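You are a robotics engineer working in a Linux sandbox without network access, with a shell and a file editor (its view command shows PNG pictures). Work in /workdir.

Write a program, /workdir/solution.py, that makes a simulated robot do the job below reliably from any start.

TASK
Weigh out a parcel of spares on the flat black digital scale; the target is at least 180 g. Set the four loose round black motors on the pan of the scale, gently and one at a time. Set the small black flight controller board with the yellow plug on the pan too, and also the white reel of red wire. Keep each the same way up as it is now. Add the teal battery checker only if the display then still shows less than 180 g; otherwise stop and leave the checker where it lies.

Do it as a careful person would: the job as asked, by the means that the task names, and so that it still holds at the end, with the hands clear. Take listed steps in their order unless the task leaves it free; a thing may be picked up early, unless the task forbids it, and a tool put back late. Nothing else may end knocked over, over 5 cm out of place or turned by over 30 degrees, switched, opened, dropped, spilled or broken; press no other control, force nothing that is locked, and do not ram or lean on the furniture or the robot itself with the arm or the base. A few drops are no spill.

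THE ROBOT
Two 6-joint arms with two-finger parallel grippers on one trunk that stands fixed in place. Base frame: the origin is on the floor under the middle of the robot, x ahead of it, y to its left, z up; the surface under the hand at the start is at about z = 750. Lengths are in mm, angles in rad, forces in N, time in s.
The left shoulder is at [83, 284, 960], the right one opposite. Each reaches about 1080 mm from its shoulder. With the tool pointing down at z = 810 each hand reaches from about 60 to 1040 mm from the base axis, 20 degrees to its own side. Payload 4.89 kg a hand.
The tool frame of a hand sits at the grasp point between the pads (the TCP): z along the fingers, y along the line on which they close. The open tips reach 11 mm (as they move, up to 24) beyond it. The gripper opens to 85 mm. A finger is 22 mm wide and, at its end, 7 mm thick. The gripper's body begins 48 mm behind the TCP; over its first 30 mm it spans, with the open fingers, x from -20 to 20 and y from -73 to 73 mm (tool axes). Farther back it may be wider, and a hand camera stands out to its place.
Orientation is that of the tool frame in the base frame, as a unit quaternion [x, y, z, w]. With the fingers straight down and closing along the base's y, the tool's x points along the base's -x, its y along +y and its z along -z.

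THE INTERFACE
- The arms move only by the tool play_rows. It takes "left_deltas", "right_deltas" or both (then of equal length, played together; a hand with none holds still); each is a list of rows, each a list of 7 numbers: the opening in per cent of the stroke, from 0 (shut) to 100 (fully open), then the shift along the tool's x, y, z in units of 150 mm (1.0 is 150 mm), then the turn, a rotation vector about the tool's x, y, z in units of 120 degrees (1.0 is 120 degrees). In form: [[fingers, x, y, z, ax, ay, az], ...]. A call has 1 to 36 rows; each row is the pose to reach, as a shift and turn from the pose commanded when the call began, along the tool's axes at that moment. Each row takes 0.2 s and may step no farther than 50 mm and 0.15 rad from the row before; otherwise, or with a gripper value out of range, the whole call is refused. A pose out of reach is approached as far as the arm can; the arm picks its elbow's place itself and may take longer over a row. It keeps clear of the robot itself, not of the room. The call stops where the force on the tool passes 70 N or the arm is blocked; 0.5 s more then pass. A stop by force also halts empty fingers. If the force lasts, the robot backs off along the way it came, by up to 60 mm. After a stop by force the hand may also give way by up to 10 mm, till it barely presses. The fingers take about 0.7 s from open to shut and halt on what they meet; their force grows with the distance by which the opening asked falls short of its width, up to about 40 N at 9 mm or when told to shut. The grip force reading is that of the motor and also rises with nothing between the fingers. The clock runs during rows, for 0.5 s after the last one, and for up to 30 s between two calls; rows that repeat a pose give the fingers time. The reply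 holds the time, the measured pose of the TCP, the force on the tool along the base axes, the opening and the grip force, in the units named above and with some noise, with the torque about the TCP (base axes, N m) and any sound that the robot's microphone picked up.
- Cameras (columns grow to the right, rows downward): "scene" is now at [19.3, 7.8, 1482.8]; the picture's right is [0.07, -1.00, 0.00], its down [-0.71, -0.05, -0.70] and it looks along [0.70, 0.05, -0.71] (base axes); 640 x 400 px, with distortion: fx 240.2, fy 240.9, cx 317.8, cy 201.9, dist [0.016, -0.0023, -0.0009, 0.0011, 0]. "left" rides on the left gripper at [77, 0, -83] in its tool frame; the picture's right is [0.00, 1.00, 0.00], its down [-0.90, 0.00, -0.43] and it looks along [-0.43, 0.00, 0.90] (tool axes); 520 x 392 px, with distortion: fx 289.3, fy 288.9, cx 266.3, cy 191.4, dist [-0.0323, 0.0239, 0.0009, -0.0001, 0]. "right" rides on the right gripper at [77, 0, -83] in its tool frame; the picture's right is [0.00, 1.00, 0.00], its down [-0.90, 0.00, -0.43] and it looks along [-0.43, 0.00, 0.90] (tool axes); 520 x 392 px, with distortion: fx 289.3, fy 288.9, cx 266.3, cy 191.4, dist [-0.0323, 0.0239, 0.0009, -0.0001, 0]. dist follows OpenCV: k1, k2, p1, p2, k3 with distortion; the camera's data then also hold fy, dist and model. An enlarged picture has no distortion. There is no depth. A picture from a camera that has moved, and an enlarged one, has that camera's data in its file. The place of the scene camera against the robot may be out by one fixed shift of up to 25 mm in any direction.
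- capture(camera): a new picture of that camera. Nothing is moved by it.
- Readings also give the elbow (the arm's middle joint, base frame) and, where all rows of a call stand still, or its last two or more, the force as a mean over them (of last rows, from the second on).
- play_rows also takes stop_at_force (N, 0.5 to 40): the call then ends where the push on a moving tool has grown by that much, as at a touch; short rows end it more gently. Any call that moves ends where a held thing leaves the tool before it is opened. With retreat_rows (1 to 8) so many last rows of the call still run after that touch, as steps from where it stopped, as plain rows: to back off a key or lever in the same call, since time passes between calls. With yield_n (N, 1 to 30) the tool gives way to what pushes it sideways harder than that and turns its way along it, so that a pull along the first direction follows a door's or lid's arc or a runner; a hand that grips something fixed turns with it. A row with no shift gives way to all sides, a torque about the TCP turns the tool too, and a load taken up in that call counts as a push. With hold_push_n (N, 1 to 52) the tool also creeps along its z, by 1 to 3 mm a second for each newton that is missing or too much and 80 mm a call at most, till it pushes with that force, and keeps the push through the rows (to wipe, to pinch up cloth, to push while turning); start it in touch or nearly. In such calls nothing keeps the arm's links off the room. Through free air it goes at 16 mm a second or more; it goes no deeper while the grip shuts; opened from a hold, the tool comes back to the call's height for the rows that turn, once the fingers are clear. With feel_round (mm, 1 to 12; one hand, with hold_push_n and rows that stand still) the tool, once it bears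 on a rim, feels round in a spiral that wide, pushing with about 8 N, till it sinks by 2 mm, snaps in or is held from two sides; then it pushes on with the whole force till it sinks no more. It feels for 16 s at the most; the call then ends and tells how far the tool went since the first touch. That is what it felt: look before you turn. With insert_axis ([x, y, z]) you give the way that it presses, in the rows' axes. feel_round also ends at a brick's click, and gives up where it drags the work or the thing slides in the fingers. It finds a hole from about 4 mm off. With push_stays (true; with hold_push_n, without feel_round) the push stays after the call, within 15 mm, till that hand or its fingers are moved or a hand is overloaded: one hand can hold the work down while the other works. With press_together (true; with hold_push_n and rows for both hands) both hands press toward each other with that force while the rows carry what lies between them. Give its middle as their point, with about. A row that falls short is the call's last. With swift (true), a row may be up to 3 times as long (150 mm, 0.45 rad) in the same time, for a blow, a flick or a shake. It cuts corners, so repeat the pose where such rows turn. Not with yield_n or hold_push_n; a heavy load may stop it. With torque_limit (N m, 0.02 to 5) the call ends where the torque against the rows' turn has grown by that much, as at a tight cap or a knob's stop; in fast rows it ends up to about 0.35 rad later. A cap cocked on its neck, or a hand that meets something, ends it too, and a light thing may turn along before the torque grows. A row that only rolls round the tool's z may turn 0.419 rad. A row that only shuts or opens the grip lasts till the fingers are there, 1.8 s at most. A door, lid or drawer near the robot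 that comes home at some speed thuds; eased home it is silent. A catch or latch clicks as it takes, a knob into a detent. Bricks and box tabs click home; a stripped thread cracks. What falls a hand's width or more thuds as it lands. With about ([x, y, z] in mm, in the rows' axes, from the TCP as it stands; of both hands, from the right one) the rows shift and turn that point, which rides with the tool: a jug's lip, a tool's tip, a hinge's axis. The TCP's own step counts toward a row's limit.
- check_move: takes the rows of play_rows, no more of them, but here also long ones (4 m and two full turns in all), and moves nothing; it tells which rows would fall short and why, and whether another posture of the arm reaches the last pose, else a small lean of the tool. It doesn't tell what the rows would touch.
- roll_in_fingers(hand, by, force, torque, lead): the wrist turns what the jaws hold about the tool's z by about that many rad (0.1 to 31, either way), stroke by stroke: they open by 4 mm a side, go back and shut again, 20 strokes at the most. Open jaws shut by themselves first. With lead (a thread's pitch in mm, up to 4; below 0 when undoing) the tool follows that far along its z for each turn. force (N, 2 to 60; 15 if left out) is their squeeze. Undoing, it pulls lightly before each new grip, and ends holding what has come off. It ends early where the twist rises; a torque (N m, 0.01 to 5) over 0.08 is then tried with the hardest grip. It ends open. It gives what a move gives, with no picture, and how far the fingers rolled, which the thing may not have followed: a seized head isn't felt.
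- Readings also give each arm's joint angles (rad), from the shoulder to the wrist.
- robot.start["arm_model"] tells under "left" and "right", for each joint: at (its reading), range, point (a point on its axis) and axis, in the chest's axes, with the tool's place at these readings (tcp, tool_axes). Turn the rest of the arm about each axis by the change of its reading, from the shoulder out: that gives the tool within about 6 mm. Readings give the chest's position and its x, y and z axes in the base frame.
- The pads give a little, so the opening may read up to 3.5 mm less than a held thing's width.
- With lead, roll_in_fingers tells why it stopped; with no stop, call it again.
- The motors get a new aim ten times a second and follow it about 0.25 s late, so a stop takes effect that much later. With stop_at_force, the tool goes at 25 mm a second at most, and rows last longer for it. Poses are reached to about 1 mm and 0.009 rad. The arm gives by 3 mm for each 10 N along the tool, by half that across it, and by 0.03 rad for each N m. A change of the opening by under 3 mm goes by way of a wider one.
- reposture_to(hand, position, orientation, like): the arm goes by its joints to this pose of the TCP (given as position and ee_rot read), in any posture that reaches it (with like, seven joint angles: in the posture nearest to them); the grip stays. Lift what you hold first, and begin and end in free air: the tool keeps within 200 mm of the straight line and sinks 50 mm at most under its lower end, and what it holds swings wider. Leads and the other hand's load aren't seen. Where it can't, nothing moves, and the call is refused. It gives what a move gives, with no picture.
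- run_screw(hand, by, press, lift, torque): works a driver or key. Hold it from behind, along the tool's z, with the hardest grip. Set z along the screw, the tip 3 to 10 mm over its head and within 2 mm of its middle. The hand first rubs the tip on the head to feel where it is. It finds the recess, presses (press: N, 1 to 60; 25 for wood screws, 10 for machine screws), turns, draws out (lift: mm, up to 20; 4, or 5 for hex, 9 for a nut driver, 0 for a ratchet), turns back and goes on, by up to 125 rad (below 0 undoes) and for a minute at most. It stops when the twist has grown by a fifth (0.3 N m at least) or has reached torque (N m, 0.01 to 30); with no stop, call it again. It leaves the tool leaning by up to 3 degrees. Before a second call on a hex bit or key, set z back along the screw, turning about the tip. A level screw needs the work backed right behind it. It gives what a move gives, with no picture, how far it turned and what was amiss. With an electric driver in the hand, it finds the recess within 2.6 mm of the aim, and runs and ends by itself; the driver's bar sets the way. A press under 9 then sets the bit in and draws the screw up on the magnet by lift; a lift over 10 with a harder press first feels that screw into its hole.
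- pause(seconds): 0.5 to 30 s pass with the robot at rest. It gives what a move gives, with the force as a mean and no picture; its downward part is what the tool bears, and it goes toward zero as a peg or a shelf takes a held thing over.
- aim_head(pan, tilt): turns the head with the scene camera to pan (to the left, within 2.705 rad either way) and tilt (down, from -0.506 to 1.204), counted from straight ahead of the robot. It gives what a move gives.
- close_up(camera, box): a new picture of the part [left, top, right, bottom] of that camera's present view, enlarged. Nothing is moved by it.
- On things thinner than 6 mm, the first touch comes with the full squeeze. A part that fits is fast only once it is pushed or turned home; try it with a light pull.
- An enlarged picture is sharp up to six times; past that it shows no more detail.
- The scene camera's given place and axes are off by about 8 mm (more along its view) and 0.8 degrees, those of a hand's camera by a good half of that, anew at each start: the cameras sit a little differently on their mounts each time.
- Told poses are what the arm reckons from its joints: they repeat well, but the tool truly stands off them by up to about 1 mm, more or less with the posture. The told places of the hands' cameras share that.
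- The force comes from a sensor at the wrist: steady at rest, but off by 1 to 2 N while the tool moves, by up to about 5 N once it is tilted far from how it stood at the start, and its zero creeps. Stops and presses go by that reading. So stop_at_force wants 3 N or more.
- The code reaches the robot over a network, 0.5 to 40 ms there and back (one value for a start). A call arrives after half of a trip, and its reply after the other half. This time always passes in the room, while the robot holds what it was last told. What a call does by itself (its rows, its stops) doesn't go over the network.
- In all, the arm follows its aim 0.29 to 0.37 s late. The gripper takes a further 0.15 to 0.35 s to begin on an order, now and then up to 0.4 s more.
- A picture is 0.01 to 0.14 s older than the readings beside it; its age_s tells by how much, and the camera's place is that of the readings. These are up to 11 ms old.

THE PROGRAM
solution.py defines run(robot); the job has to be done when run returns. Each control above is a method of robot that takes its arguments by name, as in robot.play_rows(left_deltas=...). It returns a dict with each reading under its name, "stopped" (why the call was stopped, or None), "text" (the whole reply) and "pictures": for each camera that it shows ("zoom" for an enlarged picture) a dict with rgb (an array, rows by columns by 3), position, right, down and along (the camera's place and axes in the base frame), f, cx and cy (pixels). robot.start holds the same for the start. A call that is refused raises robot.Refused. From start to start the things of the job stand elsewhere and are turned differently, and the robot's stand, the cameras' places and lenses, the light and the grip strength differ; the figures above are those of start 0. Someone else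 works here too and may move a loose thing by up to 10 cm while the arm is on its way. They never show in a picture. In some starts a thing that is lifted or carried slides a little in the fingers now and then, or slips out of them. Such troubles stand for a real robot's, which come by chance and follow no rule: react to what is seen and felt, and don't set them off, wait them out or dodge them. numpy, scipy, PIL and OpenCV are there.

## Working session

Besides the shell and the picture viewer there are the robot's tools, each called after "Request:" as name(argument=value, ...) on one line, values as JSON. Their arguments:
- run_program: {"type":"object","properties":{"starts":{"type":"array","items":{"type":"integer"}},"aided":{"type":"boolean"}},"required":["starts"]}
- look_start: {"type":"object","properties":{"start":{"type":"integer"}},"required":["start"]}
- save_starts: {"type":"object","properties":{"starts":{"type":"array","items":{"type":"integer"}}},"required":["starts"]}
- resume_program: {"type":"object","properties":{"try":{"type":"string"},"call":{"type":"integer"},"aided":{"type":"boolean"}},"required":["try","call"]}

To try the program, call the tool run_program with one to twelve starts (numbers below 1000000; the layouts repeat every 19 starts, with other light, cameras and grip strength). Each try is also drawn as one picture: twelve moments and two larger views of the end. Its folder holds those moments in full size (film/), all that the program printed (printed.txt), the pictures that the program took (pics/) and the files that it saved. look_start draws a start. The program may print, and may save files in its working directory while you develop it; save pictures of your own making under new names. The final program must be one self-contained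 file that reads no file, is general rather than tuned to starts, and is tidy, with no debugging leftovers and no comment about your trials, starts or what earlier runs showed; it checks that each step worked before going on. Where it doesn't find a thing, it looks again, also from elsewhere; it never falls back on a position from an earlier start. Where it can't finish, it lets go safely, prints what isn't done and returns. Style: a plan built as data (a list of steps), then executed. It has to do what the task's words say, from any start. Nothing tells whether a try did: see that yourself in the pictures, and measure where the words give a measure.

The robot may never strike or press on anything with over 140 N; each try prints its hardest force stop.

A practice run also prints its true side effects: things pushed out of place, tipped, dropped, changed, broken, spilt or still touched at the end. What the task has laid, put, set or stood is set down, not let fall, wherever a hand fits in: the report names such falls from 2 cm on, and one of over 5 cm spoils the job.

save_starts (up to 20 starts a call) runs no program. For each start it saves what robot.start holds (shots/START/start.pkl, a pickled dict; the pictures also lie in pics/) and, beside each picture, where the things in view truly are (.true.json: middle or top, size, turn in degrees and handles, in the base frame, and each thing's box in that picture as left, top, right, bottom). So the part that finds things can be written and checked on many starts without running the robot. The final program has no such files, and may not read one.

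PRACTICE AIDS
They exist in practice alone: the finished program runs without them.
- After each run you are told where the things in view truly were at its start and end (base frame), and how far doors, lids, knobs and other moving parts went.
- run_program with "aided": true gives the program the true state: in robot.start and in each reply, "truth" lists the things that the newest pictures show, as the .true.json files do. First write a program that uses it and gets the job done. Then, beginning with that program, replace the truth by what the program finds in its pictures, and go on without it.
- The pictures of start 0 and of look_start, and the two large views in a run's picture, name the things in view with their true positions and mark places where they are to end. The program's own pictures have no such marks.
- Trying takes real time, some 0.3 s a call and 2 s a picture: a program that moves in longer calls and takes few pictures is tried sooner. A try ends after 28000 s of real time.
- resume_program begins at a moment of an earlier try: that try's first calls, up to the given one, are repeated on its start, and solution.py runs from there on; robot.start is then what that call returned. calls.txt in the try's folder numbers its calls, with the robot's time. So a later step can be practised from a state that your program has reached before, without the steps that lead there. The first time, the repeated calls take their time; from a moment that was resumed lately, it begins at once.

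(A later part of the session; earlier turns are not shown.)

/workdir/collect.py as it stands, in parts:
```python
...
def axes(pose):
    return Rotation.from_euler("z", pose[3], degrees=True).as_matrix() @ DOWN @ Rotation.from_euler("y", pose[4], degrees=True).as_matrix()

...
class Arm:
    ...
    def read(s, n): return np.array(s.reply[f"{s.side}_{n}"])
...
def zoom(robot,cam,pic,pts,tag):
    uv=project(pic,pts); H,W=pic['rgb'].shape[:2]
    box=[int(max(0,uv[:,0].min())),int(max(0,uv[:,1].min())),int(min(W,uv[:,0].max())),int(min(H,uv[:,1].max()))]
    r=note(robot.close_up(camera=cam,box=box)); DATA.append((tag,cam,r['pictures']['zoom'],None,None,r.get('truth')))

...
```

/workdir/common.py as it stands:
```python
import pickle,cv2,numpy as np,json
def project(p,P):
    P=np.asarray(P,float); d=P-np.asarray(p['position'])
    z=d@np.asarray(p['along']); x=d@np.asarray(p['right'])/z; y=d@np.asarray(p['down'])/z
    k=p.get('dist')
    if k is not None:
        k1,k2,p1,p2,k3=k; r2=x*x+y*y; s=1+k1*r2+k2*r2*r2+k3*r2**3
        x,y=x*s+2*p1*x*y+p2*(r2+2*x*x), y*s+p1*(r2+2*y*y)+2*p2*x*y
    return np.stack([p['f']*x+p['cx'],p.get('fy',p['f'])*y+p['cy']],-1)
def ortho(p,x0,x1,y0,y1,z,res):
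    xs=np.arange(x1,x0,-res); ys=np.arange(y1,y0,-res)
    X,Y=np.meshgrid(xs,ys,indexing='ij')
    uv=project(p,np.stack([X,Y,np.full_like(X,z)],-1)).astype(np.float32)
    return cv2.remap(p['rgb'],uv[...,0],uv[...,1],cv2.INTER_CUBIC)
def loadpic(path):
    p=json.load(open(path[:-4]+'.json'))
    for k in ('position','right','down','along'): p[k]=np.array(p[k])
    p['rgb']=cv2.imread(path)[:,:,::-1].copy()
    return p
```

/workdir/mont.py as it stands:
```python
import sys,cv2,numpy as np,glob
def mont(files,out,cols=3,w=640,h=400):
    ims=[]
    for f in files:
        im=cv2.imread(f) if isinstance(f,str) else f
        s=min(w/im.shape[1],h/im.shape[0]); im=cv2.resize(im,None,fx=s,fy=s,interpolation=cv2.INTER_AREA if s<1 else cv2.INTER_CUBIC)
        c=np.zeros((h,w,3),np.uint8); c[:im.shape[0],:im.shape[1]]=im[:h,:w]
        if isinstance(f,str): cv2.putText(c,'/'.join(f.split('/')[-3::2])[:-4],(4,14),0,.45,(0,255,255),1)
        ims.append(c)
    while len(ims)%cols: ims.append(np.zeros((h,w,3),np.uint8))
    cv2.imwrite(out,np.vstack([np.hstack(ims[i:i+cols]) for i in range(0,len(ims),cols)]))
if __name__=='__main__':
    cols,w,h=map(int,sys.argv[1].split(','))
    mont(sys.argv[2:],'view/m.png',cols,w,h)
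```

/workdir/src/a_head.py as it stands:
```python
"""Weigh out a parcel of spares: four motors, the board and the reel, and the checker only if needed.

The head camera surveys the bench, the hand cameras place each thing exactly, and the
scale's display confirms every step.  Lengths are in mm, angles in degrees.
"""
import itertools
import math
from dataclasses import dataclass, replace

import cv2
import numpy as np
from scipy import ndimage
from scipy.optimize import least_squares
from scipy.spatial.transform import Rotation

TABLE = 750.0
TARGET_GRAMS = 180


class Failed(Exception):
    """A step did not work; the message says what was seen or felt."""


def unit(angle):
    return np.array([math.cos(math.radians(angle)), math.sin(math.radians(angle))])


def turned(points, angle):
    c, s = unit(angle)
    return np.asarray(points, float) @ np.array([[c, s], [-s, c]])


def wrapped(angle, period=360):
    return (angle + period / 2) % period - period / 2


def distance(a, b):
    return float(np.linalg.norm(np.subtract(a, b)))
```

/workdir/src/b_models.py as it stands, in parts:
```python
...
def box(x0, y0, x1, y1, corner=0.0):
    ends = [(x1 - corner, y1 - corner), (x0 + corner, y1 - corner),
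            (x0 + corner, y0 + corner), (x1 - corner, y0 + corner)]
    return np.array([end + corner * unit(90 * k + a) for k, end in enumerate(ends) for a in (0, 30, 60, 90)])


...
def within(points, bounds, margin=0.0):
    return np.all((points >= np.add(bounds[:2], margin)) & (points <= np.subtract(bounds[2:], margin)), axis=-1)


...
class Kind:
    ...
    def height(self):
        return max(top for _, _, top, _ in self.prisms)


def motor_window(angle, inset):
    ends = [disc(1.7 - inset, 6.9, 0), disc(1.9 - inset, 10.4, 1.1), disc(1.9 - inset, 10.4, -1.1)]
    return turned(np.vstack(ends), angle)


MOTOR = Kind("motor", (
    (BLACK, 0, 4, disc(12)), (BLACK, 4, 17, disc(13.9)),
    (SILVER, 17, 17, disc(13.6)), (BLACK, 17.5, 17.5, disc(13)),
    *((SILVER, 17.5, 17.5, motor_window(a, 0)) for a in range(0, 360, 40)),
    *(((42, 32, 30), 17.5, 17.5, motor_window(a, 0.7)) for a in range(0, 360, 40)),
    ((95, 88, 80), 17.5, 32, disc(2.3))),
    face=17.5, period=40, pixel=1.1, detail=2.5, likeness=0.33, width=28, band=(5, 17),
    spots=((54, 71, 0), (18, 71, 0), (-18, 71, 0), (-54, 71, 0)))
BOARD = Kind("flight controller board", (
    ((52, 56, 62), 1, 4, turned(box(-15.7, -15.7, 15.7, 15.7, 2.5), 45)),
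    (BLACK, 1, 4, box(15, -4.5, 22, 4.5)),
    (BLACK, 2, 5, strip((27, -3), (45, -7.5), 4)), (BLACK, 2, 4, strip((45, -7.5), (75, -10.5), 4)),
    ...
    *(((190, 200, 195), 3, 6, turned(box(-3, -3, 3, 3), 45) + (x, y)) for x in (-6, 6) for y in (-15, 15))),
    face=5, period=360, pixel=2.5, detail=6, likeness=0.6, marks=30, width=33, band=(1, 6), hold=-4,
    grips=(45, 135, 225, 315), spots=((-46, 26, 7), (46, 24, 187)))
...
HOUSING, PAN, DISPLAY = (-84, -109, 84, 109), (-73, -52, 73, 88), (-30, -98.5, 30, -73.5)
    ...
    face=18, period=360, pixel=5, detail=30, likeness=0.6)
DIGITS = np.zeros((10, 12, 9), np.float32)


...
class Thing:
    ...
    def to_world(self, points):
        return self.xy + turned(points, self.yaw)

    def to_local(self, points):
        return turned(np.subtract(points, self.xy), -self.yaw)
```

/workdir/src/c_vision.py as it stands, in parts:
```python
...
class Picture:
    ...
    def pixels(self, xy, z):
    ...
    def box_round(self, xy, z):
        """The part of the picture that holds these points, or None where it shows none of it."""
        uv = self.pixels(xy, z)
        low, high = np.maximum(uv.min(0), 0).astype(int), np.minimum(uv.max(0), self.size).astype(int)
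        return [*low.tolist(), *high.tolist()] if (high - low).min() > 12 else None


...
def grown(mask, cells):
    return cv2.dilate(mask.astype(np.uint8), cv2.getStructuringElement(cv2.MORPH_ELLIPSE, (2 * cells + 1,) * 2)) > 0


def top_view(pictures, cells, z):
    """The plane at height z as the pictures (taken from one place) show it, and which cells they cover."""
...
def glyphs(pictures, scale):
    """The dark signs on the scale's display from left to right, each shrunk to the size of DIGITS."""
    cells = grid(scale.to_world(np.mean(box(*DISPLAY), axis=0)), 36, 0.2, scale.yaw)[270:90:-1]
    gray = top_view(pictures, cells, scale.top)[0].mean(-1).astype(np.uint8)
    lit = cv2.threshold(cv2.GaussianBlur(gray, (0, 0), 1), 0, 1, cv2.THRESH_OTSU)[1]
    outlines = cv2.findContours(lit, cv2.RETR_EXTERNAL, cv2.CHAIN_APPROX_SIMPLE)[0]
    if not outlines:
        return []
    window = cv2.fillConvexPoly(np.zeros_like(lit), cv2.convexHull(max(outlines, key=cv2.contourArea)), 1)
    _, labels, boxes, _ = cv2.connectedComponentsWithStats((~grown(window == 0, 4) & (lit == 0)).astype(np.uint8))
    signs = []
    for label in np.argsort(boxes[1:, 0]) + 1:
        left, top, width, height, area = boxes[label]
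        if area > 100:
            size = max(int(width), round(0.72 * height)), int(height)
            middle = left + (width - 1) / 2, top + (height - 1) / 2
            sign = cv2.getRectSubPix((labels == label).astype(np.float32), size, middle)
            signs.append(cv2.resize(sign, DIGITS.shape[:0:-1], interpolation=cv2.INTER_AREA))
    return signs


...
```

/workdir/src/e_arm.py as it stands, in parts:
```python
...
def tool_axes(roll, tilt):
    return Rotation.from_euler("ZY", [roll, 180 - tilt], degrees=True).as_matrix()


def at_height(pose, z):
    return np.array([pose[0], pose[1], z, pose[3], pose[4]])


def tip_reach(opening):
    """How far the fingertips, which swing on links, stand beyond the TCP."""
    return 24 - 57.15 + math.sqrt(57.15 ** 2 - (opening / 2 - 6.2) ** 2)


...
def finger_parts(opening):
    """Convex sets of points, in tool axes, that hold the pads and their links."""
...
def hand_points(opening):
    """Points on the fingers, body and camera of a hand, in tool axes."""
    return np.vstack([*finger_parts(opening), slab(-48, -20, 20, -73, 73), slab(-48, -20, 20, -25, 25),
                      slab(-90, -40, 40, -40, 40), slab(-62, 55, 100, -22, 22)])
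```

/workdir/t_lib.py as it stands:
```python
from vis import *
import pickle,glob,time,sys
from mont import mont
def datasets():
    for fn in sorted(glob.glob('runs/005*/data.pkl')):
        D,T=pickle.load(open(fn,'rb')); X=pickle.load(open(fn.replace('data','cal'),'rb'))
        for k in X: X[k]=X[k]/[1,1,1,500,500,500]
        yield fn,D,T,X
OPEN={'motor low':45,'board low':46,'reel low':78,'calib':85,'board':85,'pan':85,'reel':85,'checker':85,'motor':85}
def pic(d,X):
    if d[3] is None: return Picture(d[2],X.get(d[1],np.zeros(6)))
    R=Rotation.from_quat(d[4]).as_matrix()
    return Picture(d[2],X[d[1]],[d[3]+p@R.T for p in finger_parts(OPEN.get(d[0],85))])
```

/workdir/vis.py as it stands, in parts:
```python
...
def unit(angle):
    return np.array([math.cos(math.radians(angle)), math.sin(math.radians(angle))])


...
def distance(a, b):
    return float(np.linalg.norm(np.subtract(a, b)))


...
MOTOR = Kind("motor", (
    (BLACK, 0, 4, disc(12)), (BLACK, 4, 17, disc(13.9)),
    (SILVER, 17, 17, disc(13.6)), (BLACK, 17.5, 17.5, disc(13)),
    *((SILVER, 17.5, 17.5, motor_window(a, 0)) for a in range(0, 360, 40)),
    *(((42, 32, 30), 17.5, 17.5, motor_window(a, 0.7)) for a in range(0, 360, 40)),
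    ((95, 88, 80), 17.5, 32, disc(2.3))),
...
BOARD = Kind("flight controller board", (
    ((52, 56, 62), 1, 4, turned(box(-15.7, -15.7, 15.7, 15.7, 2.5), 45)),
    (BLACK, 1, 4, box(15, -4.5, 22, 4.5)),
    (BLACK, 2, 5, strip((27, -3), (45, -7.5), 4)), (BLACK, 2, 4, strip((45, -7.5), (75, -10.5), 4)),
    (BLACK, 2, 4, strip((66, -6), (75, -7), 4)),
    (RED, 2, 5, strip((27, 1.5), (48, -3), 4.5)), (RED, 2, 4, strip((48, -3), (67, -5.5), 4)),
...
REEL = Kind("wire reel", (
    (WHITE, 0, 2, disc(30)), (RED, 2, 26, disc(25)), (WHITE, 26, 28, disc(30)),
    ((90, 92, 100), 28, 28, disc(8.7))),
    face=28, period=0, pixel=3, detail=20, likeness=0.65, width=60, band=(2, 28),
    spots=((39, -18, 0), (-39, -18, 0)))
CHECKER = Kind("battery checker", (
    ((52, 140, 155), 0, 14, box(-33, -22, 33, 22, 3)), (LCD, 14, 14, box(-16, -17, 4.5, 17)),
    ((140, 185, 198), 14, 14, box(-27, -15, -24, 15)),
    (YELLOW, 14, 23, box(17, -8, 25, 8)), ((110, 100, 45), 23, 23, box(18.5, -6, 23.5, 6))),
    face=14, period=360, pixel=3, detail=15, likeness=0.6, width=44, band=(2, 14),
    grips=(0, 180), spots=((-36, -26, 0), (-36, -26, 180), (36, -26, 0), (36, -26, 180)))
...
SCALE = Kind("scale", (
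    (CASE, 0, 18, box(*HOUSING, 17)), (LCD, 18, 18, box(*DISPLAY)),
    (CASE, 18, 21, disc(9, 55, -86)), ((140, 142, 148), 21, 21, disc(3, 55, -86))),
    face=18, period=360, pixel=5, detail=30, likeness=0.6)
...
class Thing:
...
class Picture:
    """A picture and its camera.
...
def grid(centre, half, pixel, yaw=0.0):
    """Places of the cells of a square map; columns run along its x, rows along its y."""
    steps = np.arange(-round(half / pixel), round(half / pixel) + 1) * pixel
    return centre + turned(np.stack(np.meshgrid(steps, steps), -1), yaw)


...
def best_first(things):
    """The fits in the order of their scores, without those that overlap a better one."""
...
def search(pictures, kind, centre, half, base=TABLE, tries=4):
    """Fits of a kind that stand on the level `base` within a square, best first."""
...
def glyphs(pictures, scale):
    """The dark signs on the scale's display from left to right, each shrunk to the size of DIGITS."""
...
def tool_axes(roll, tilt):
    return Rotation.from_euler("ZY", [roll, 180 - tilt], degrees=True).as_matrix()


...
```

View /workdir/view/m.png

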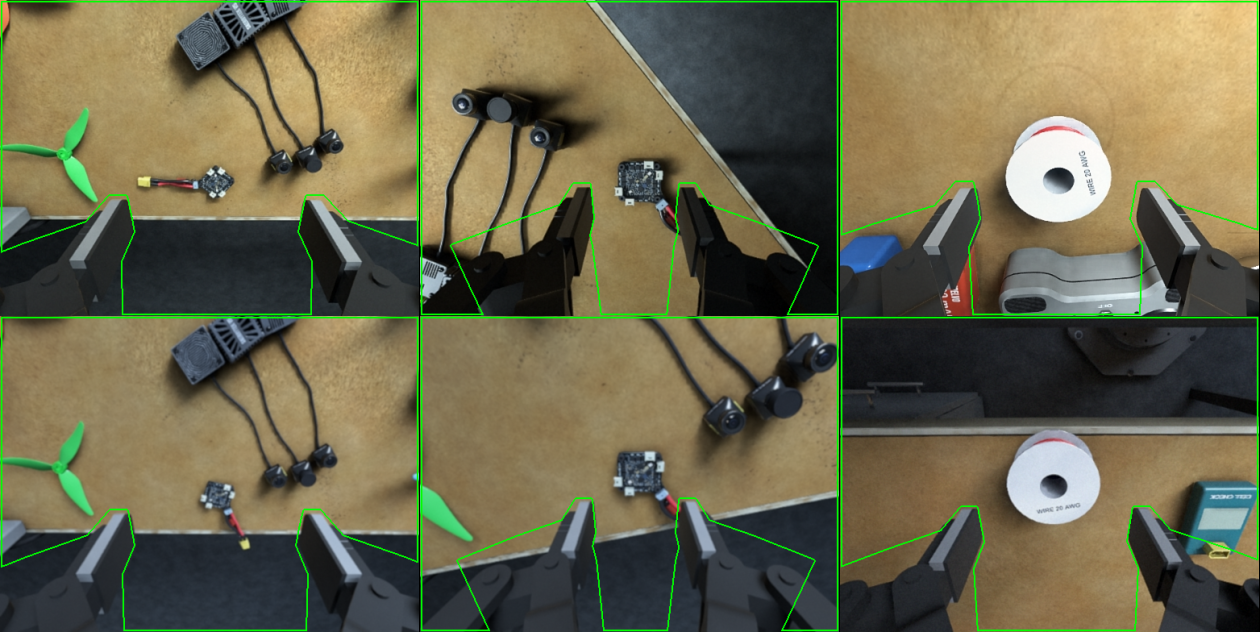

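```bash
cd /workdir && sed -i 's/\[roll, 180 - tilt\]/[roll, 180 + tilt]/' src/e_arm.py && cat src/[a-y]_*.py > vis.py && cat > t_glyph.py <<'E'
from t_lib import *
from common import loadpic
G={}
def add(p,scale,text):
    g=glyphs([p],scale); 
    print(text,len(g),end='; ')
    if len(g)==len(text)+1:
        for c,s in zip(text+'g',g): G.setdefault(c,[]).append(s)
texts={'1':['93','124','137','227'],'13':['93','124','137','137'],'15':['93','124','137','137'],'3':['62','93']}
for fn,D,T,X in datasets():
    pan=np.array(T['digital scale pan',0]['top'][:2])
    for d,t in zip([d for d in D if d[0]=='display'],texts[fn.split('start')[1].split('/')[0]]):
        add(pic(d,X),Thing(SCALE,pan+[0,-18]),t)
print()
pickle.dump(G,open('glyphs.pkl','wb'))
fs=sorted(glob.glob('runs/004_start0/pics/*zoom.png'))+['runs/003_start0/pics/009_zoom.png']
mont(fs,'view/m.png',6,260,160)
print({k:len(v) for k,v in G.items()})
E
python3 t_glyph.py
cat > t_find.py <<'E'
from t_lib import *
def f(ts,truth):
    return ' | '.join('%.2f %s'%(t.score,'*%.1f'%min(distance(t.xy,q) for q in truth) if min(distance(t.xy,q) for q in truth)<45 else '(%.0f,%.0f)'%tuple(t.xy)) for t in ts)
for fn,D,T,X in datasets():
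    print(fn)
    pan=np.array(T['digital scale pan',0]['top'][:2]); b=T['flight controller board',0]
    truth={SCALE:[pan+[0,-18]],MOTOR:[t['centre'][:2] for k,t in T.items() if k[0]=='spare motor'],BOARD:[b['centre'][:2]+12.4*unit(b['yaw']+29)],REEL:[T['wire reel',0]['centre'][:2]],CHECKER:[pan+[-240,-355]]}
    truth[BOARD].append(truth[BOARD][0]+[50,10])
    tiles=[Picture(d[2]) for d in D if d[0] in('tile','scene')]
    for k in truth:
        t=time.time(); r=best_first([th for c in grid((620,-80),320,320).reshape(-1,2) for th in search(tiles,k,c,165,tries=6 if k is MOTOR else 2)]); print(' ',k.name[:5],'%.1fs'%(time.time()-t),f(r[:6 if k is MOTOR else 3],truth[k]))
    for tag,k in (('motor',MOTOR),('motor low',MOTOR),('board',BOARD),('board low',BOARD),('reel',REEL),('reel low',REEL),('checker',CHECKER),('pan',SCALE)):
        out=[]
        for d in D:
            if d[0]==tag:
                r=search([pic(d,X)],k,np.array(d[3][:2]),15 if 'low' in tag else 110,tries=1 if 'low' in tag else 3); out.append(f(r[:1],truth[k]))
        print('   ',tag,' || '.join(out))
    d=[d for d in D if d[0]=='pan'][-1]
    for k in (MOTOR,BOARD,REEL,CHECKER):
        print('    onpan',k.name[:5],' '.join('%.2f(%.0f,%.0f)'%(t.score,*(t.xy-pan+[0,18])) for t in search([pic(d,X)],k,pan+[0,-18],110,768,tries=8 if k is MOTOR else 3)[:6]))
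E
python3 t_find.py
```

```text
93 3; 124 4; 137 4; 227 4; 93 3; 124 4; 137 4; 137 4; 93 3; 124 4; 137 4; 137 4; 62 3; 93 3; 
{'9': 4, '3': 9, 'g': 14, '1': 8, '2': 6, '4': 3, '7': 6, '6': 1}
runs/005_start1/data.pkl
  scale 9.7s 0.76 *33.1 | 0.46 (129,-249) | 0.28 (140,-15)
  motor 20.9s 0.40 *21.3 | 0.40 *23.0 | 0.39 *14.4 | 0.36 *19.9 | 0.25 (500,-197) | 0.20 (979,122)
  fligh 15.5s 0.57 *10.9 | 0.47 (827,-341) | 0.40 (874,377)
  wire  0.7s 0.83 *25.1 | 0.50 (1025,-574) | 0.43 (804,-24)
  batte 7.1s 0.82 *18.1 | 0.39 (602,-345) | 0.35 (937,-234)
    motor 0.53 *0.8 || 0.49 *0.5 || 0.54 *0.8 || 0.52 *0.5
    motor low 0.55 *0.8 || 0.56 *0.6 || 0.59 *0.6 || 0.57 *0.8
    board 0.75 *1.0
    board low 0.64 *0.9
    reel 0.89 *1.4
    reel low 0.83 *1.9
    checker 0.79 *1.3
    pan 0.83 *1.8 || 0.83 *2.0 || 0.83 *1.8 || 0.79 *2.4
    onpan motor 0.51(-17,73) 0.50(17,73) 0.50(-51,73) 0.48(52,73) 0.18(-19,-81) 0.09(87,85)
    onpan fligh 0.69(-49,30) 0.27(110,80)
    onpan wire  0.87(41,-17) 0.13(117,-73) 0.00(-48,-39)
    onpan batte 0.19(-43,29) 0.14(-3,-75)
runs/005_start13/data.pkl
  scale 9.3s 0.80 *14.8 | 0.48 (124,-251) | 0.45 (143,235)
  motor 18.8s 0.49 *10.8 | 0.48 *9.5 | 0.46 *9.6 | 0.43 *8.3 | 0.21 (277,-299) | 0.20 (914,-228)
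  fligh 16.6s 0.59 *18.0 | 0.38 (795,-282) | 0.38 (1010,-503)
  wire  0.8s 0.84 *15.4 | 0.53 (980,-536) | 0.50 (773,20)
  batte 8.2s 0.87 *13.0 | 0.33 (893,-135) | 0.32 (616,35)
    motor 0.49 *1.1 || 0.50 *1.0 || 0.50 *0.8 || 0.46 *1.2
    motor low 0.56 *0.7 || 0.54 *0.8 || 0.55 *1.1 || 0.51 *1.5
    board 0.75 *1.1
    board low 0.74 *0.7
    reel 0.87 *2.2
    reel low 0.83 *2.0
    checker 0.85 *1.6
    pan 0.86 *1.3 || 0.86 *1.2 || 0.87 *1.4 || 0.85 *0.8
    onpan motor 0.53(-52,69) 0.49(-19,69) 0.47(15,69) 0.45(49,69) 0.18(-20,-83) 0.00(-97,92)
    onpan fligh 0.82(-48,25)
    onpan wire  0.24(-8,-61) 0.10(114,-46)
    onpan batte 0.13(-4,-78) 0.03(110,63) 0.00(110,-45)
runs/005_start15/data.pkl
  scale 10.5s 0.78 *26.5 | 0.41 (119,-242) | 0.34 (165,-557)
  motor 20.6s 0.47 *14.0 | 0.46 *14.0 | 0.45 *14.2 | 0.40 *17.0 | 0.18 (505,-474) | 0.17 (823,49)
  fligh 16.6s 0.64 *16.5 | 0.43 (805,332) | 0.38 (294,-423)
  wire  0.7s 0.88 *20.2 | 0.45 (741,-61) | 0.37 (944,243)
  batte 7.7s 0.86 *15.8 | 0.37 (545,-378) | 0.34 (907,347)
    motor 0.53 *1.2 || 0.59 *1.3 || 0.57 *1.3 || 0.56 *1.1
    motor low 0.56 *1.9 || 0.61 *1.5 || 0.59 *1.3 || 0.46 *1.1
    board 0.71 *1.1
    board low 0.70 *1.1
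    reel 0.89 *0.4
    reel low 0.86 *1.1
    checker 0.85 *0.9
    pan 0.82 *0.9 || 0.81 *1.2 || 0.82 *1.2 || 0.86 *1.0
    onpan motor 0.46(-51,71) 0.45(51,72) 0.44(17,72) 0.42(-18,71) 0.19(38,21) 0.16(-19,-78)
    onpan fligh 0.78(47,24)
    onpan wire  0.22(-8,-60) 0.15(-34,-10) 0.06(109,-44)
    onpan batte 0.17(30,-29) 0.14(-2,-78)
runs/005_start3/data.pkl
  scale 9.9s 0.78 *1.7 | 0.49 (156,-241) | 0.25 (1118,-24)
  motor 19.5s 0.51 *4.5 | 0.47 *7.2 | 0.45 *8.1 | 0.44 *6.6 | 0.21 (373,-404) | 0.18 (573,-546)
  fligh 16.0s 0.58 *1.5 | 0.43 (831,-327) | 0.39 (874,360)
  wire  0.7s 0.86 *11.5 | 0.53 (1021,-561) | 0.49 (807,-24)
  batte 8.1s 0.86 *7.9 | 0.32 (932,-218) | 0.32 (971,374)
    motor 0.50 *0.5 || 0.55 *0.4 || 0.53 *0.6 || 0.51 *0.3
    motor low 0.55 *0.6 || 0.50 *1.0 || 0.49 *1.1 || 0.56 *0.7
    board 0.29 (830,101)
    board low 0.66 *1.5
    reel 
    reel low 
    checker 
    pan 0.85 *0.9 || 0.85 *0.6 || 0.27 (1047,246)
    onpan motor 
    onpan fligh 
    onpan wire  
    onpan batte 
```

View /workdir/view/m.png

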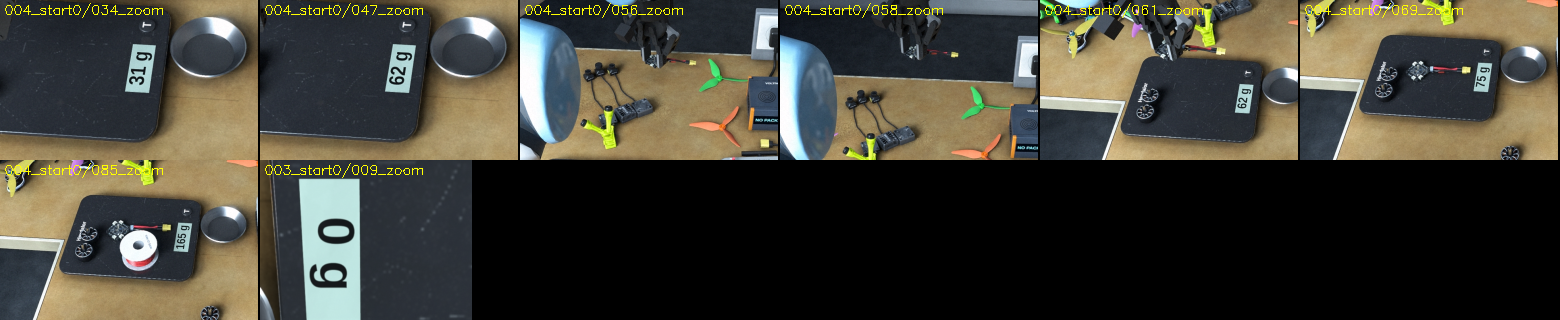

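```bash
cd /workdir && cat > t_glyph2.py <<'E'
from t_lib import *
from common import loadpic
G=pickle.load(open('glyphs.pkl','rb'))
for f,text in (('runs/004_start0/pics/069_zoom.png','75'),('runs/004_start0/pics/085_zoom.png','165'),('runs/004_start0/pics/047_zoom.png','62'),('runs/003_start0/pics/009_zoom.png','0')):
    p=Picture(loadpic(f))
    # centre on the lit window
    cells=grid(p.position[:2]+p.axes[:2,2]*(768-p.position[2])/p.axes[2,2],160,1.0); v,seen=top_view([p],cells,768)
    m=((v[...,1]>v[...,0]+12)&(v[...,1]>150)&(v[...,2]>150)&seen).astype(np.uint8)
    n,l,st,c=cv2.connectedComponentsWithStats(m); k=1+st[1:,4].argmax(); x,y,w,h=st[k,:4]
    xy=cells[y+h//2,x+w//2]
    g=glyphs([p],Thing(SCALE,xy+[0,86])); print(text,len(g),xy,w,h)
    if len(g)==len(text)+1:
        for c,s in zip(text,g):
            if c in '056': G.setdefault(c,[]).append(s)
T={c:np.mean(v,0) for c,v in G.items()}
if '8' not in T: T['8']=np.maximum(T['3'],T['3'][:,::-1])
for r in range(12): print(' '.join(''.join('.+#'[int(v>.3)+int(v>.68)] for v in T[c][r]) for c in '0123456789g'))
E
python3 t_glyph2.py
```

```text
75 3 [573.39294612 105.72179146] 32 25
165 4 [572.49070549 105.62894737] 31 25
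62 3 [572.39294612 105.62174948] 31 25
0 4 [544.93906977 110.45922481] 57 24Traceback (most recent call last):
  File "/workdir/t_glyph2.py", line 17, in <module>
    for r in range(12): print(' '.join(''.join('.+#'[int(v>.3)+int(v>.68)] for v in T[c][r]) for c in '0123456789g'))
                              ~~~~~~~~^^^^^^^^^^^^^^^^^^^^^^^^^^^^^^^^^^^^^^^^^^^^^^^^^^^^^^^^^^^^^^^^^^^^^^^^^^^^^^
  File "/workdir/t_glyph2.py", line 17, in <genexpr>
    for r in range(12): print(' '.join(''.join('.+#'[int(v>.3)+int(v>.68)] for v in T[c][r]) for c in '0123456789g'))
                                                                                    ~^^^
KeyError: '0'
```

```bash
cd /workdir && python3 - <<'E'
s=open('t_glyph2.py').read()
s=s.replace("    n,l,st,c=","    m=cv2.morphologyEx(m,cv2.MORPH_CLOSE,np.ones((7,7),np.uint8))\n    n,l,st,c=")
s=s.replace("    if len(g)==len(text)+1:","    if text=='0':\n        for r in range(12): print(' '.join(''.join('.+#'[int(v>.3)+int(v>.68)] for v in q[r]) for q in g))\n        g=g[1:3] if len(g)==4 else g\n    if len(g)==len(text)+1:")
open('t_glyph2.py','w').write(s)
E
python3 t_glyph2.py
```

```text
75 3 [573.39294612 105.72179146] 32 25
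165 4 [572.49070549 105.62894737] 31 25
62 3 [572.39294612 105.62174948] 31 25
0 4 [544.93906977 110.45922481] 57 24
......... +#++##+++ ..+###+.. ..###++#+
........+ .######## .+#####+. .###+###+
.......+# ..####### .##...##. +##...##+
.......## ..+###### +##...##+ +##...+#+
......### ...+##### +#+...##+ +#+...+#+
.....#### ....+#### +#+...+#+ +##...+#+
....+#### .....+### +#+...+#+ +##...##+
...+##### ......+## +#+...##+ .#######+
..+###### .......## +##...##+ ..+++.+#+
..####### ........# .##...##. .++...##+
.######## ......... .+#####+. .###++##.
######### ......... ..+###+.. ..+####..
+#++##+++ ..+###... ..+####.. ..+###+.. ....+##+. .#######. ..+###+.. ######### ..+###+.. ..+###+.. ..###++#+
.######## .#####... .#######. .#######. ....###+. +###+###. .+######. +######## .#######. .#######. .###+####
..####### +#+###... +##...##+ +##...##+ ...####+. +##...... .##+..##. ......##+ +##...##+ +##...##+ +##...##+
..+###### +..+##... .++...##+ ......##+ ...#+##+. +##...... ###...... .....+##. +##...##+ ###...##+ +##...+#+
...+##### ...+##... ......##+ .....+##. ..##.##+. +##+##+.. ##+.+++.. ....+##.. .##+.+##. ###...### ###...+#+
....+#### ...+##... .....###. ...####.. .+#+.##+. ########. ########. ....##+.. ..#####.. +##...### +##...##+
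.....+### ...+##... ...+###.. ...+###+. .#+..##+. +++...##+ ###+.+##+ ...+##... .+#####+. .######## +##...##+
......+## ...+##... ..+##+... ......##+ ##+..##+. ......+## ###...### ...##+... +##...##+ ..+##++## .#######+
.......## ...+##... .+##+.... ++....+## ######### ......+## ###...+## ..+##.... ##+...+## ......##+ ..+++.+#+
........# ...+##... +##+..... ###...### +++++###+ ##+...##+ +##...##+ ..+##.... ###...### .##..+##. .++...##+
......... +#####+++ ######### .#######+ .....##+. +#######. .#######. ..###.... +#######+ .######+. .###++##.
......... +######## ######### ..+####.. .....##+. ..####+.. ..+####.. ..###.... ..#####.. ..####+.. ..#####..
```

```bash
cd /workdir && sed -i 's/g=g\[1:3\] if len(g)==4 else g/g=g[2:4]/' t_glyph2.py && python3 t_glyph2.py | tail -12 | cut -c1-99 > digits.txt && python3 - <<'E'
s=open('/workdir/src/b_models.py').read()
t=''.join('    '+l for l in open('/workdir/digits.txt'))
s=s.replace('DIGITS = np.zeros((10, 12, 9), np.float32)\n','FONT = """\n'+t+'""".split()\nDIGITS = np.array([[[".+#".index(ink) for ink in row] for row in FONT[digit::10]] for digit in range(10)], np.float32)\n')
s=s.replace("likeness=0.6, marks=30","likeness=0.52, marks=30")
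open('/workdir/src/b_models.py','w').write(s)
s=open('/workdir/src/c_vision.py').read()
s=s.replace('''    outlines = cv2.findContours(lit, cv2.RETR_EXTERNAL, cv2.CHAIN_APPROX_SIMPLE)[0]
    if not outlines:
        return []
    window = cv2.fillConvexPoly(np.zeros_like(lit), cv2.convexHull(max(outlines, key=cv2.contourArea)), 1)
''','''    window = np.zeros_like(lit)
    for outline in cv2.findContours(lit, cv2.RETR_EXTERNAL, cv2.CHAIN_APPROX_SIMPLE)[0]:
        if 0.88 < cv2.contourArea(outline) * 0.2 ** 2 / cv2.contourArea(np.float32(box(*DISPLAY))) < 1.15:
            cv2.fillConvexPoly(window, cv2.convexHull(outline), 1)
''')
open('/workdir/src/c_vision.py','w').write(s)
E
cat > src/d_terrain.py <<'E'


# ---------------------------------------------------------------- free space

def bare_bench(picture):
    """The pixels that show the wood of the bench."""
    red, green, blue = np.moveaxis(cv2.GaussianBlur(picture.rgb, (0, 0), 1).astype(np.float32), -1, 0)
    total = red + green + blue + 20
    warm, greenish = (red - blue) / total, (2 * green - red - blue) / total
    likely = (warm > 0.05) & (warm < 0.3) & (greenish > -0.03) & (greenish < 0.13)
    if likely.mean() < 0.02:
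        return np.zeros_like(likely)
    usual_warm, usual_green = np.median(warm[likely]), np.median(greenish[likely])
    bare = (warm > 0.5 * usual_warm) & (warm < usual_warm + 0.09) & (np.abs(greenish - usual_green) < 0.055)
    return ~grown(~(bare & (picture.inset > 0)), 2)


class Terrain:
    """Where clutter may stand: a place counts as solid until a picture shows bare bench behind it."""
    CELL, LAYER, LAYERS = 2.5, 7, 11

    def __init__(self):
        self.cells = grid((600, 0), 700, self.CELL)
        self.solid = np.ones((self.LAYERS, *self.cells.shape[:2]), bool)

    def carve(self, picture):
        bare = bare_bench(picture)
        near = np.abs(self.cells - picture.position[:2]).max(-1) < 420
        for layer, solid in enumerate(self.solid):
            open_question = near & solid
            uv = picture.pixels(self.cells[open_question], TABLE + layer * self.LAYER)
            u, v = np.clip(np.round(uv), 0, picture.size - 1).astype(int).T
            solid[open_question] = ~bare[v, u]

    def doubt(self, xy, radius):
        """Forget that the bench was bare round a place, since things get moved."""
        self.solid[:3, np.linalg.norm(self.cells - xy, axis=-1) < radius] = True

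    def index(self, xy):
        """Columns and rows of the cells that these places lie in."""
        return np.clip(np.round((xy - self.cells[0, 0]) / self.CELL), 0, len(self.cells) - 1).astype(np.int32)

    def heights(self, thing):
        """How high over the bench a known thing stands in each cell."""
        heights = np.zeros(self.cells.shape[:2], np.uint8)
        for _, _, top, outline in sorted(thing.kind.prisms, key=lambda prism: prism[2]):
            corners = cv2.convexHull(self.index(thing.to_world(outline)))
            cv2.fillConvexPoly(heights, corners, math.ceil(thing.base + top - TABLE))
        return heights


class Room:
    """The room that there is for the hand and a thing to be taken, given the terrain and the scale's load."""
    STEP = 3

    def __init__(self, terrain, scale, load, thing):
        self.index = terrain.index
        heights = (terrain.solid * np.arange(1, terrain.LAYERS + 1)[:, None, None]).max(0) * terrain.LAYER
        housing = terrain.heights(scale)
        bare = cv2.morphologyEx(np.uint8(heights == 0), cv2.MORPH_OPEN, np.ones((3, 3))) | (housing > 0)
        bench = cv2.morphologyEx(bare, cv2.MORPH_CLOSE, np.ones((81, 81))) > 0
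        heights[~bench | grown(housing, 2) | grown(terrain.heights(thing), 3)] = 0
        others = [terrain.heights(other) for other in load if distance(other.xy, thing.xy) > 10]
        heights = np.max([heights, housing, *others], axis=0)
        self.brink = grown(~bench, 10)
        self.gaps = terrain.CELL * np.array([cv2.distanceTransform(np.uint8(heights <= level), cv2.DIST_L2, 5)
                                             for level in range(0, heights.max() + self.STEP, self.STEP)])

    def clearance(self, xy, z):
        """The least level distance from a set of points (last axis) to anything that is higher than they are."""
        column, row = np.moveaxis(self.index(xy), -1, 0)
        level = np.clip((z - TABLE + 0.5) // self.STEP, 0, len(self.gaps) - 1).astype(int)
        return self.gaps[level, row, column].min(-1)

    def overhang(self, xy):
        """The share of a set of points (last axis) that are near or beyond the edge of the bench."""
        column, row = np.moveaxis(self.index(xy), -1, 0)
        return self.brink[row, column].mean(-1)
E
cat >> src/e_arm.py <<'E'


class Arm:
    """One arm with its gripper and camera."""

    def __init__(self, robot, side):
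        self.robot, self.side, self.reply = robot, side, robot.start
        self.sign = 1 if side == "left" else -1
        self.shoulder = np.array([60, 420 * self.sign])
        self.opening = OPEN
        self.camera_error = None
        self.believe_readings(roll=0)

    def reading(self, name):
        return np.array(self.reply[f"{self.side}_{name}"], float)

    def believe_readings(self, roll):
        """Take the measured pose as the commanded one, counting its roll from the given one."""
        self.axes = Rotation.from_quat(self.reading("ee_rot")).as_matrix()
        roll += wrapped(math.degrees(math.atan2(-self.axes[0, 1], self.axes[1, 1])) - roll)
        self.pose = np.array([*self.reading("position"), roll, math.degrees(math.asin(self.axes[2, 0]))])

    def deltas(self, poses):
        turns = [Rotation.from_matrix(self.axes.T @ tool_axes(*pose[3:])).as_rotvec(degrees=True) for pose in poses]
        rows = [[self.opening / OPEN * 100, *((pose[:3] - self.pose[:3]) @ self.axes / 150), *(turn / 120)]
                for pose, turn in zip(poses, turns)]
        return {f"{self.side}_deltas": np.array(rows).tolist()}

    def reaches(self, goals):
        poses = [self.pose]
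        for goal in goals:
            parts = 1 + int(abs(goal[3] - poses[-1][3]) // 60)
            poses.extend(np.linspace(poses[-1], goal, parts + 1)[1:])
        try:
            return "fall short" not in self.robot.check_move(**self.deltas(poses[1:]))["text"]
        except self.robot.Refused:
            return False

    def way_to(self, goal, *then):
        """Poses that lead over the clutter to a goal from which `then` can be followed, or None.

        Where the hand cannot turn on the straight way, it turns half way out from the body.
        """
        rise, over = at_height(self.pose, max(self.pose[2], OVER)), at_height(goal, max(goal[2], OVER))
        middle = [550, np.clip(goal[1], -300, 300), OVER + 40]
        for detour in ([], [np.r_[middle, self.pose[3:]], np.r_[middle, goal[3:]]]):
            way = [rise, *detour, over, goal]
            if self.reaches([*way, *then]):
                return way
        return None

    def play(self, poses, **options):
        """Play the poses as rows; tells why they were stopped, or None."""
        for first in range(0, len(poses), 36):
            start, part = self.pose, poses[first:first + 36]
            try:
                self.reply = self.robot.play_rows(**self.deltas(part), **options)
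            except self.robot.Refused as refusal:
                raise Failed(f"a move was refused: {refusal}") from refusal
            self.pose, self.axes = np.array(part[-1]), tool_axes(*part[-1][3:])
            if self.reply["stopped"] and "stop_at_force" in options:
                self.pose[2] = self.reading("position")[2]
            turn = Rotation.from_quat(self.reading("ee_rot")).inv() * Rotation.from_matrix(self.axes)
            astray = distance(self.reading("position"), self.pose[:3]) > 3 or turn.magnitude() > 0.04
            if astray:
                nearest = min([start, *part], key=lambda pose: distance(pose[:3], self.reading("position")))
                self.believe_readings(nearest[3])
            if self.reply["stopped"] or astray:
                return self.reply["stopped"] or "the arm fell short"
        return None

    def move(self, *goals, speed=220):
        """Go through the goals in straight lines, easing in and out of each."""
        poses = [self.pose]
        for goal in goals:
            step = goal - poses[-1]
            if np.abs(step).max() > 0.05:
                count = math.ceil(max(np.linalg.norm(step[:3]) / (0.2 * speed), np.linalg.norm(step[3:]) / 7.5))
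                pace = np.convolve(np.ones(count), np.ones(3))
                poses.extend(poses[-1] + np.outer(np.cumsum(pace) / pace.sum(), step))
        stopped = self.play([*poses[1:], poses[-1]])
        if stopped:
            raise Failed(f"the {self.side} arm was stopped: {stopped}")

    def go_to(self, *choices):
        """Go to the first of the poses that is in reach."""
        way = next(filter(None, map(self.way_to, choices)), None)
        if way is None:
            raise Failed(f"the {self.side} arm cannot get to {np.round(choices[0][:3])}")
        self.move(*way)

    def lower(self, z, speed, force):
        """Go straight down to z or to a touch; tells whether there was a touch."""
        count = max(1, math.ceil((self.pose[2] - z) / (0.2 * speed)))
        stopped = self.play(np.linspace(self.pose, at_height(self.pose, z), count + 1)[1:], stop_at_force=force)
        if stopped and "as much as was asked" not in stopped:
            raise Failed(f"the {self.side} arm was stopped: {stopped}")
        return bool(stopped)

    def set_fingers(self, opening):
        self.opening = opening
        self.play([self.pose] * 4)

    def holds(self):
        return self.opening == 0 and self.reading("gripper_width") > 3

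    def park(self):
        home = np.array([400, 450 * self.sign, TABLE + 270, 0, 0])
        if distance(self.pose, home) > 1:
            self.opening = OPEN
            self.go_to(home)

    def picture(self, data):
        fingers = [self.pose[:3] + part @ self.axes.T for part in finger_parts(self.opening)]
        return Picture(data, np.zeros(6) if self.camera_error is None else self.camera_error, fingers)

    def look(self):
        return self.picture(self.robot.capture(camera=self.side)["pictures"][self.side])

    def look_closer(self, picture, xy, z):
        """The picture and, as far as it shows these points, an enlarged one of them."""
        part = picture.box_round(xy, z)
        if part is None:
            return [picture]
        return [picture, self.picture(self.robot.close_up(camera=self.side, box=part)["pictures"]["zoom"])]


def viewpoint(xy, roll, tilt, away=285):
    """The pose from which the hand camera sees a place on the bench, clear of the fingers."""
    return np.r_[(*xy, TABLE) - tool_axes(roll, tilt) @ (CAMERA + away * np.array([-0.3, 0, 0.954])), roll, tilt]
E
python3 - <<'E'
s=open('/workdir/src/a_head.py').read()
s=s.replace('''TABLE = 750.0
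TARGET_GRAMS = 180
''','''TARGET_GRAMS = 180
TABLE = 750.0
OVER = TABLE + 170        # height of the TCP at which an empty hand clears everything on the bench
CARRY = TABLE + 34        # height of a carried thing's underside: low, in case it slips
OPEN = 85.0
CAMERA = np.array([77.0, 0.0, -83.0])
''')
open('/workdir/src/a_head.py','w').write(s)
E
cat > src/f_plan.py <<'E'


# ---------------------------------------------------------------- choosing a grip, a spot and a route

@dataclass(frozen=True)
class Transfer:
    approach: list       # poses that end over the thing
    grip: np.ndarray
    route: list          # poses from over the thing to over its spot
    rest: np.ndarray     # pose in which it stands on the pan


def crowding(clearance, wanted):
    return np.maximum(wanted - clearance, 0) ** 2


def grip_pose(thing, roll, tilt):
    """The pose in which the part of the pads that bears on the thing is centred on it."""
    kind, lean = thing.kind, math.radians(max(abs(tilt), 0.1))
    side = -1 if tilt < 0 else 1
    toward, rise = unit(roll + 180) * side, (kind.band[1] - kind.band[0]) / 2
    behind = rise * math.tan(lean)
    ahead = min(rise / math.tan(lean), 22 / math.cos(lean) - behind)
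    corner = thing.xy + toward * (kind.hold * unit(thing.yaw) @ toward - (ahead - behind) / 2)
    tip = tool_axes(roll, tilt) @ (-11 * side, 0, tip_reach(kind.width))
    return np.r_[(*corner, thing.base + kind.band[0]) - tip, roll, tilt]


def grips(room, thing):
    """Poses to grip the thing in; upright ones that leave the fingers room come first."""
    rolls = [wrapped(thing.yaw + way - 180) + lap for way in thing.kind.grips for lap in (-360, 0, 360)]
    hand, rated = hand_points(thing.kind.approach_opening), []
    for roll, tilt in itertools.product(rolls or range(-180, 181, 20), (0, 15, -15, 25, 35, 43)):
        if abs(roll) < 235:
            pose = grip_pose(thing, roll, tilt)
            points = pose[:3] + hand @ tool_axes(roll, tilt).T
            clearance = room.clearance(points[:, :2], points[:, 2])
            cost = crowding(clearance, 10) + 0.03 * crowding(clearance, 25) + 0.6 * abs(tilt) + 0.03 * abs(roll)
            rated.append((cost, pose))
    return [pose for _, pose in sorted(rated, key=lambda entry: entry[0])]


def carried_points(thing, grip):
    """Points of the held thing's underside and of the hand, from the TCP along the base axes."""
    under = [(*(xy - grip[:2]), thing.base - grip[2]) for xy in thing.to_world(thing.kind.outline)]
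    return np.array(under), hand_points(thing.kind.release_opening) @ tool_axes(*grip[3:]).T


def spots(room, scale, thing, grip):
    """For each turn of the hand, the cost and the pose of the best place for the thing on the pan."""
    kind = thing.kind
    under, hand = carried_points(thing, grip)
    points = np.vstack([under, hand])
    z = grip[2] - thing.base + scale.top
    places = np.stack(np.meshgrid(np.arange(PAN[0] + 1, PAN[2], 3), np.arange(PAN[1] + 3, PAN[3], 3)), -1).reshape(-1, 2)
    if kind.grips:
        rolls = [grip[3] + wrapped(scale.yaw + kind.spots[0][2] - thing.yaw) + turn for turn in range(-540, 541, 90)]
    else:
        rolls = [grip[3], *(scale.yaw + np.arange(-180, 181, 30))]
    rated = []
    for roll in (roll for roll in rolls if abs(roll) < 200):
        turn = roll - grip[3]
        tcps = scale.to_world(places) + turned(grip[:2] - thing.xy, turn)
        xy = tcps[:, None] + turned(points[:, :2], turn)
        askew = [abs(wrapped(thing.yaw + turn - scale.yaw - yaw)) if kind.grips else 0 for *_, yaw in kind.spots]
        costs = np.min([np.linalg.norm(places - spot[:2], axis=1) + 0.2 * askew[rank] + 2 * rank
                        for rank, spot in enumerate(kind.spots)], axis=0)
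        costs += 8 * crowding(room.clearance(xy, z + points[:, 2]), 6.5) + 0.03 * abs(turn)
        costs[~within(scale.to_local(xy[:, :len(under)]), PAN, 2).all(1)] = np.inf
        rated.append((costs.min(), np.r_[tcps[costs.argmin()], z, roll, grip[4]]))
    return sorted((entry for entry in rated if entry[0] < 250), key=lambda entry: entry[0])


def routes(room, thing, grip, rest):
    """Costs and poses of low routes with one bend, turning before the bend, all along, or after it."""
    under, hand = carried_points(thing, grip)
    points = np.vstack([under - (0, 0, 6), hand])
    bends = grid((grip[:2] + rest[:2]) / 2, 200, 25).reshape(-1, 1, 2)
    along = np.linspace(0, 1, 24)[:, None]
    tcps = np.concatenate([grip[:2] + (bends - grip[:2]) * along, bends + (rest[:2] - bends) * along], axis=1)
    lengths = np.linalg.norm(np.diff(tcps, axis=1), axis=-1).sum(1)
    rated = []
    for share in (0, 0.5, 1):
        turn = rest[3] - grip[3]
        turns = turn * np.r_[share * along[:, 0], share + (1 - share) * along[:, 0]]
        xy = tcps[:, :, None] + np.array([turned(points[:, :2], angle) for angle in turns])
        exposure = 0.05 * lengths + 3 * room.overhang(xy[:, :, :len(under)]).sum(1)
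        options = []
        for lift in (0, 10, 24, 40, 56):
            z = grip[2] - thing.base + CARRY + lift
            crowded = crowding(room.clearance(xy, z + points[:, 2]), 10)
            costs = exposure + 2 * lift + 0.5 * crowded.sum(1)
            bend = np.r_[bends[costs.argmin(), 0], z, grip[3] + share * turn, grip[4]]
            options.append((costs.min(), [at_height(grip, z), bend, at_height(rest, z)]))
        rated.append(min(options, key=lambda entry: entry[0]))
    return rated


def plan_transfer(arm, room, scale, thing):
    """The best way for this arm to take the thing to the pan that is in reach all along, or None."""
    outward = np.r_[8 * (thing.xy - arm.shoulder) / distance(thing.xy, arm.shoulder), -4, 0, 0]
    for grip in grips(room, thing):
        hover = at_height(grip, grip[2] + 45)
        approach = arm.way_to(hover, grip + outward, grip - outward * (1, 1, -1, 0, 0))
        if approach is None:
            continue
        options = [(spot_cost + route_cost, route, rest) for spot_cost, rest in spots(room, scale, thing, grip)[:4]
                   for route_cost, route in routes(room, thing, grip, rest)]
        for _, route, rest in sorted(options, key=lambda option: option[0]):
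            if arm.reaches([*approach, grip, *route, rest, at_height(rest, OVER)]):
                return Transfer(approach, grip, route, rest)
    return None
E
python3 - <<'E'
s=open('/workdir/src/b_models.py').read()
s=s.replace('''        return max(top for _, _, top, _ in self.prisms)
''','''        return max(top for _, _, top, _ in self.prisms)

    @property
    def outline(self):
        """Points all round its outside, about a centimetre apart."""
        hull = cv2.convexHull(np.float32(np.vstack([outline for *_, outline in self.prisms])))[:, 0]
        hull = np.vstack([hull, hull[:1]])
        run = np.r_[0, np.cumsum(np.linalg.norm(np.diff(hull, axis=0), axis=1))]
        stops = np.linspace(0, run[-1], 20, endpoint=False)
        return np.c_[np.interp(stops, run, hull[:, 0]), np.interp(stops, run, hull[:, 1])]

    @property
    def approach_opening(self):
        return self.width + 16

    @property
    def release_opening(self):
        return self.width + 9
''')
s=s.replace("Points all round its outside, about a centimetre apart.","Points spread evenly round its outside.")
open('/workdir/src/b_models.py','w').write(s)
E
```

```text
(no output)
```

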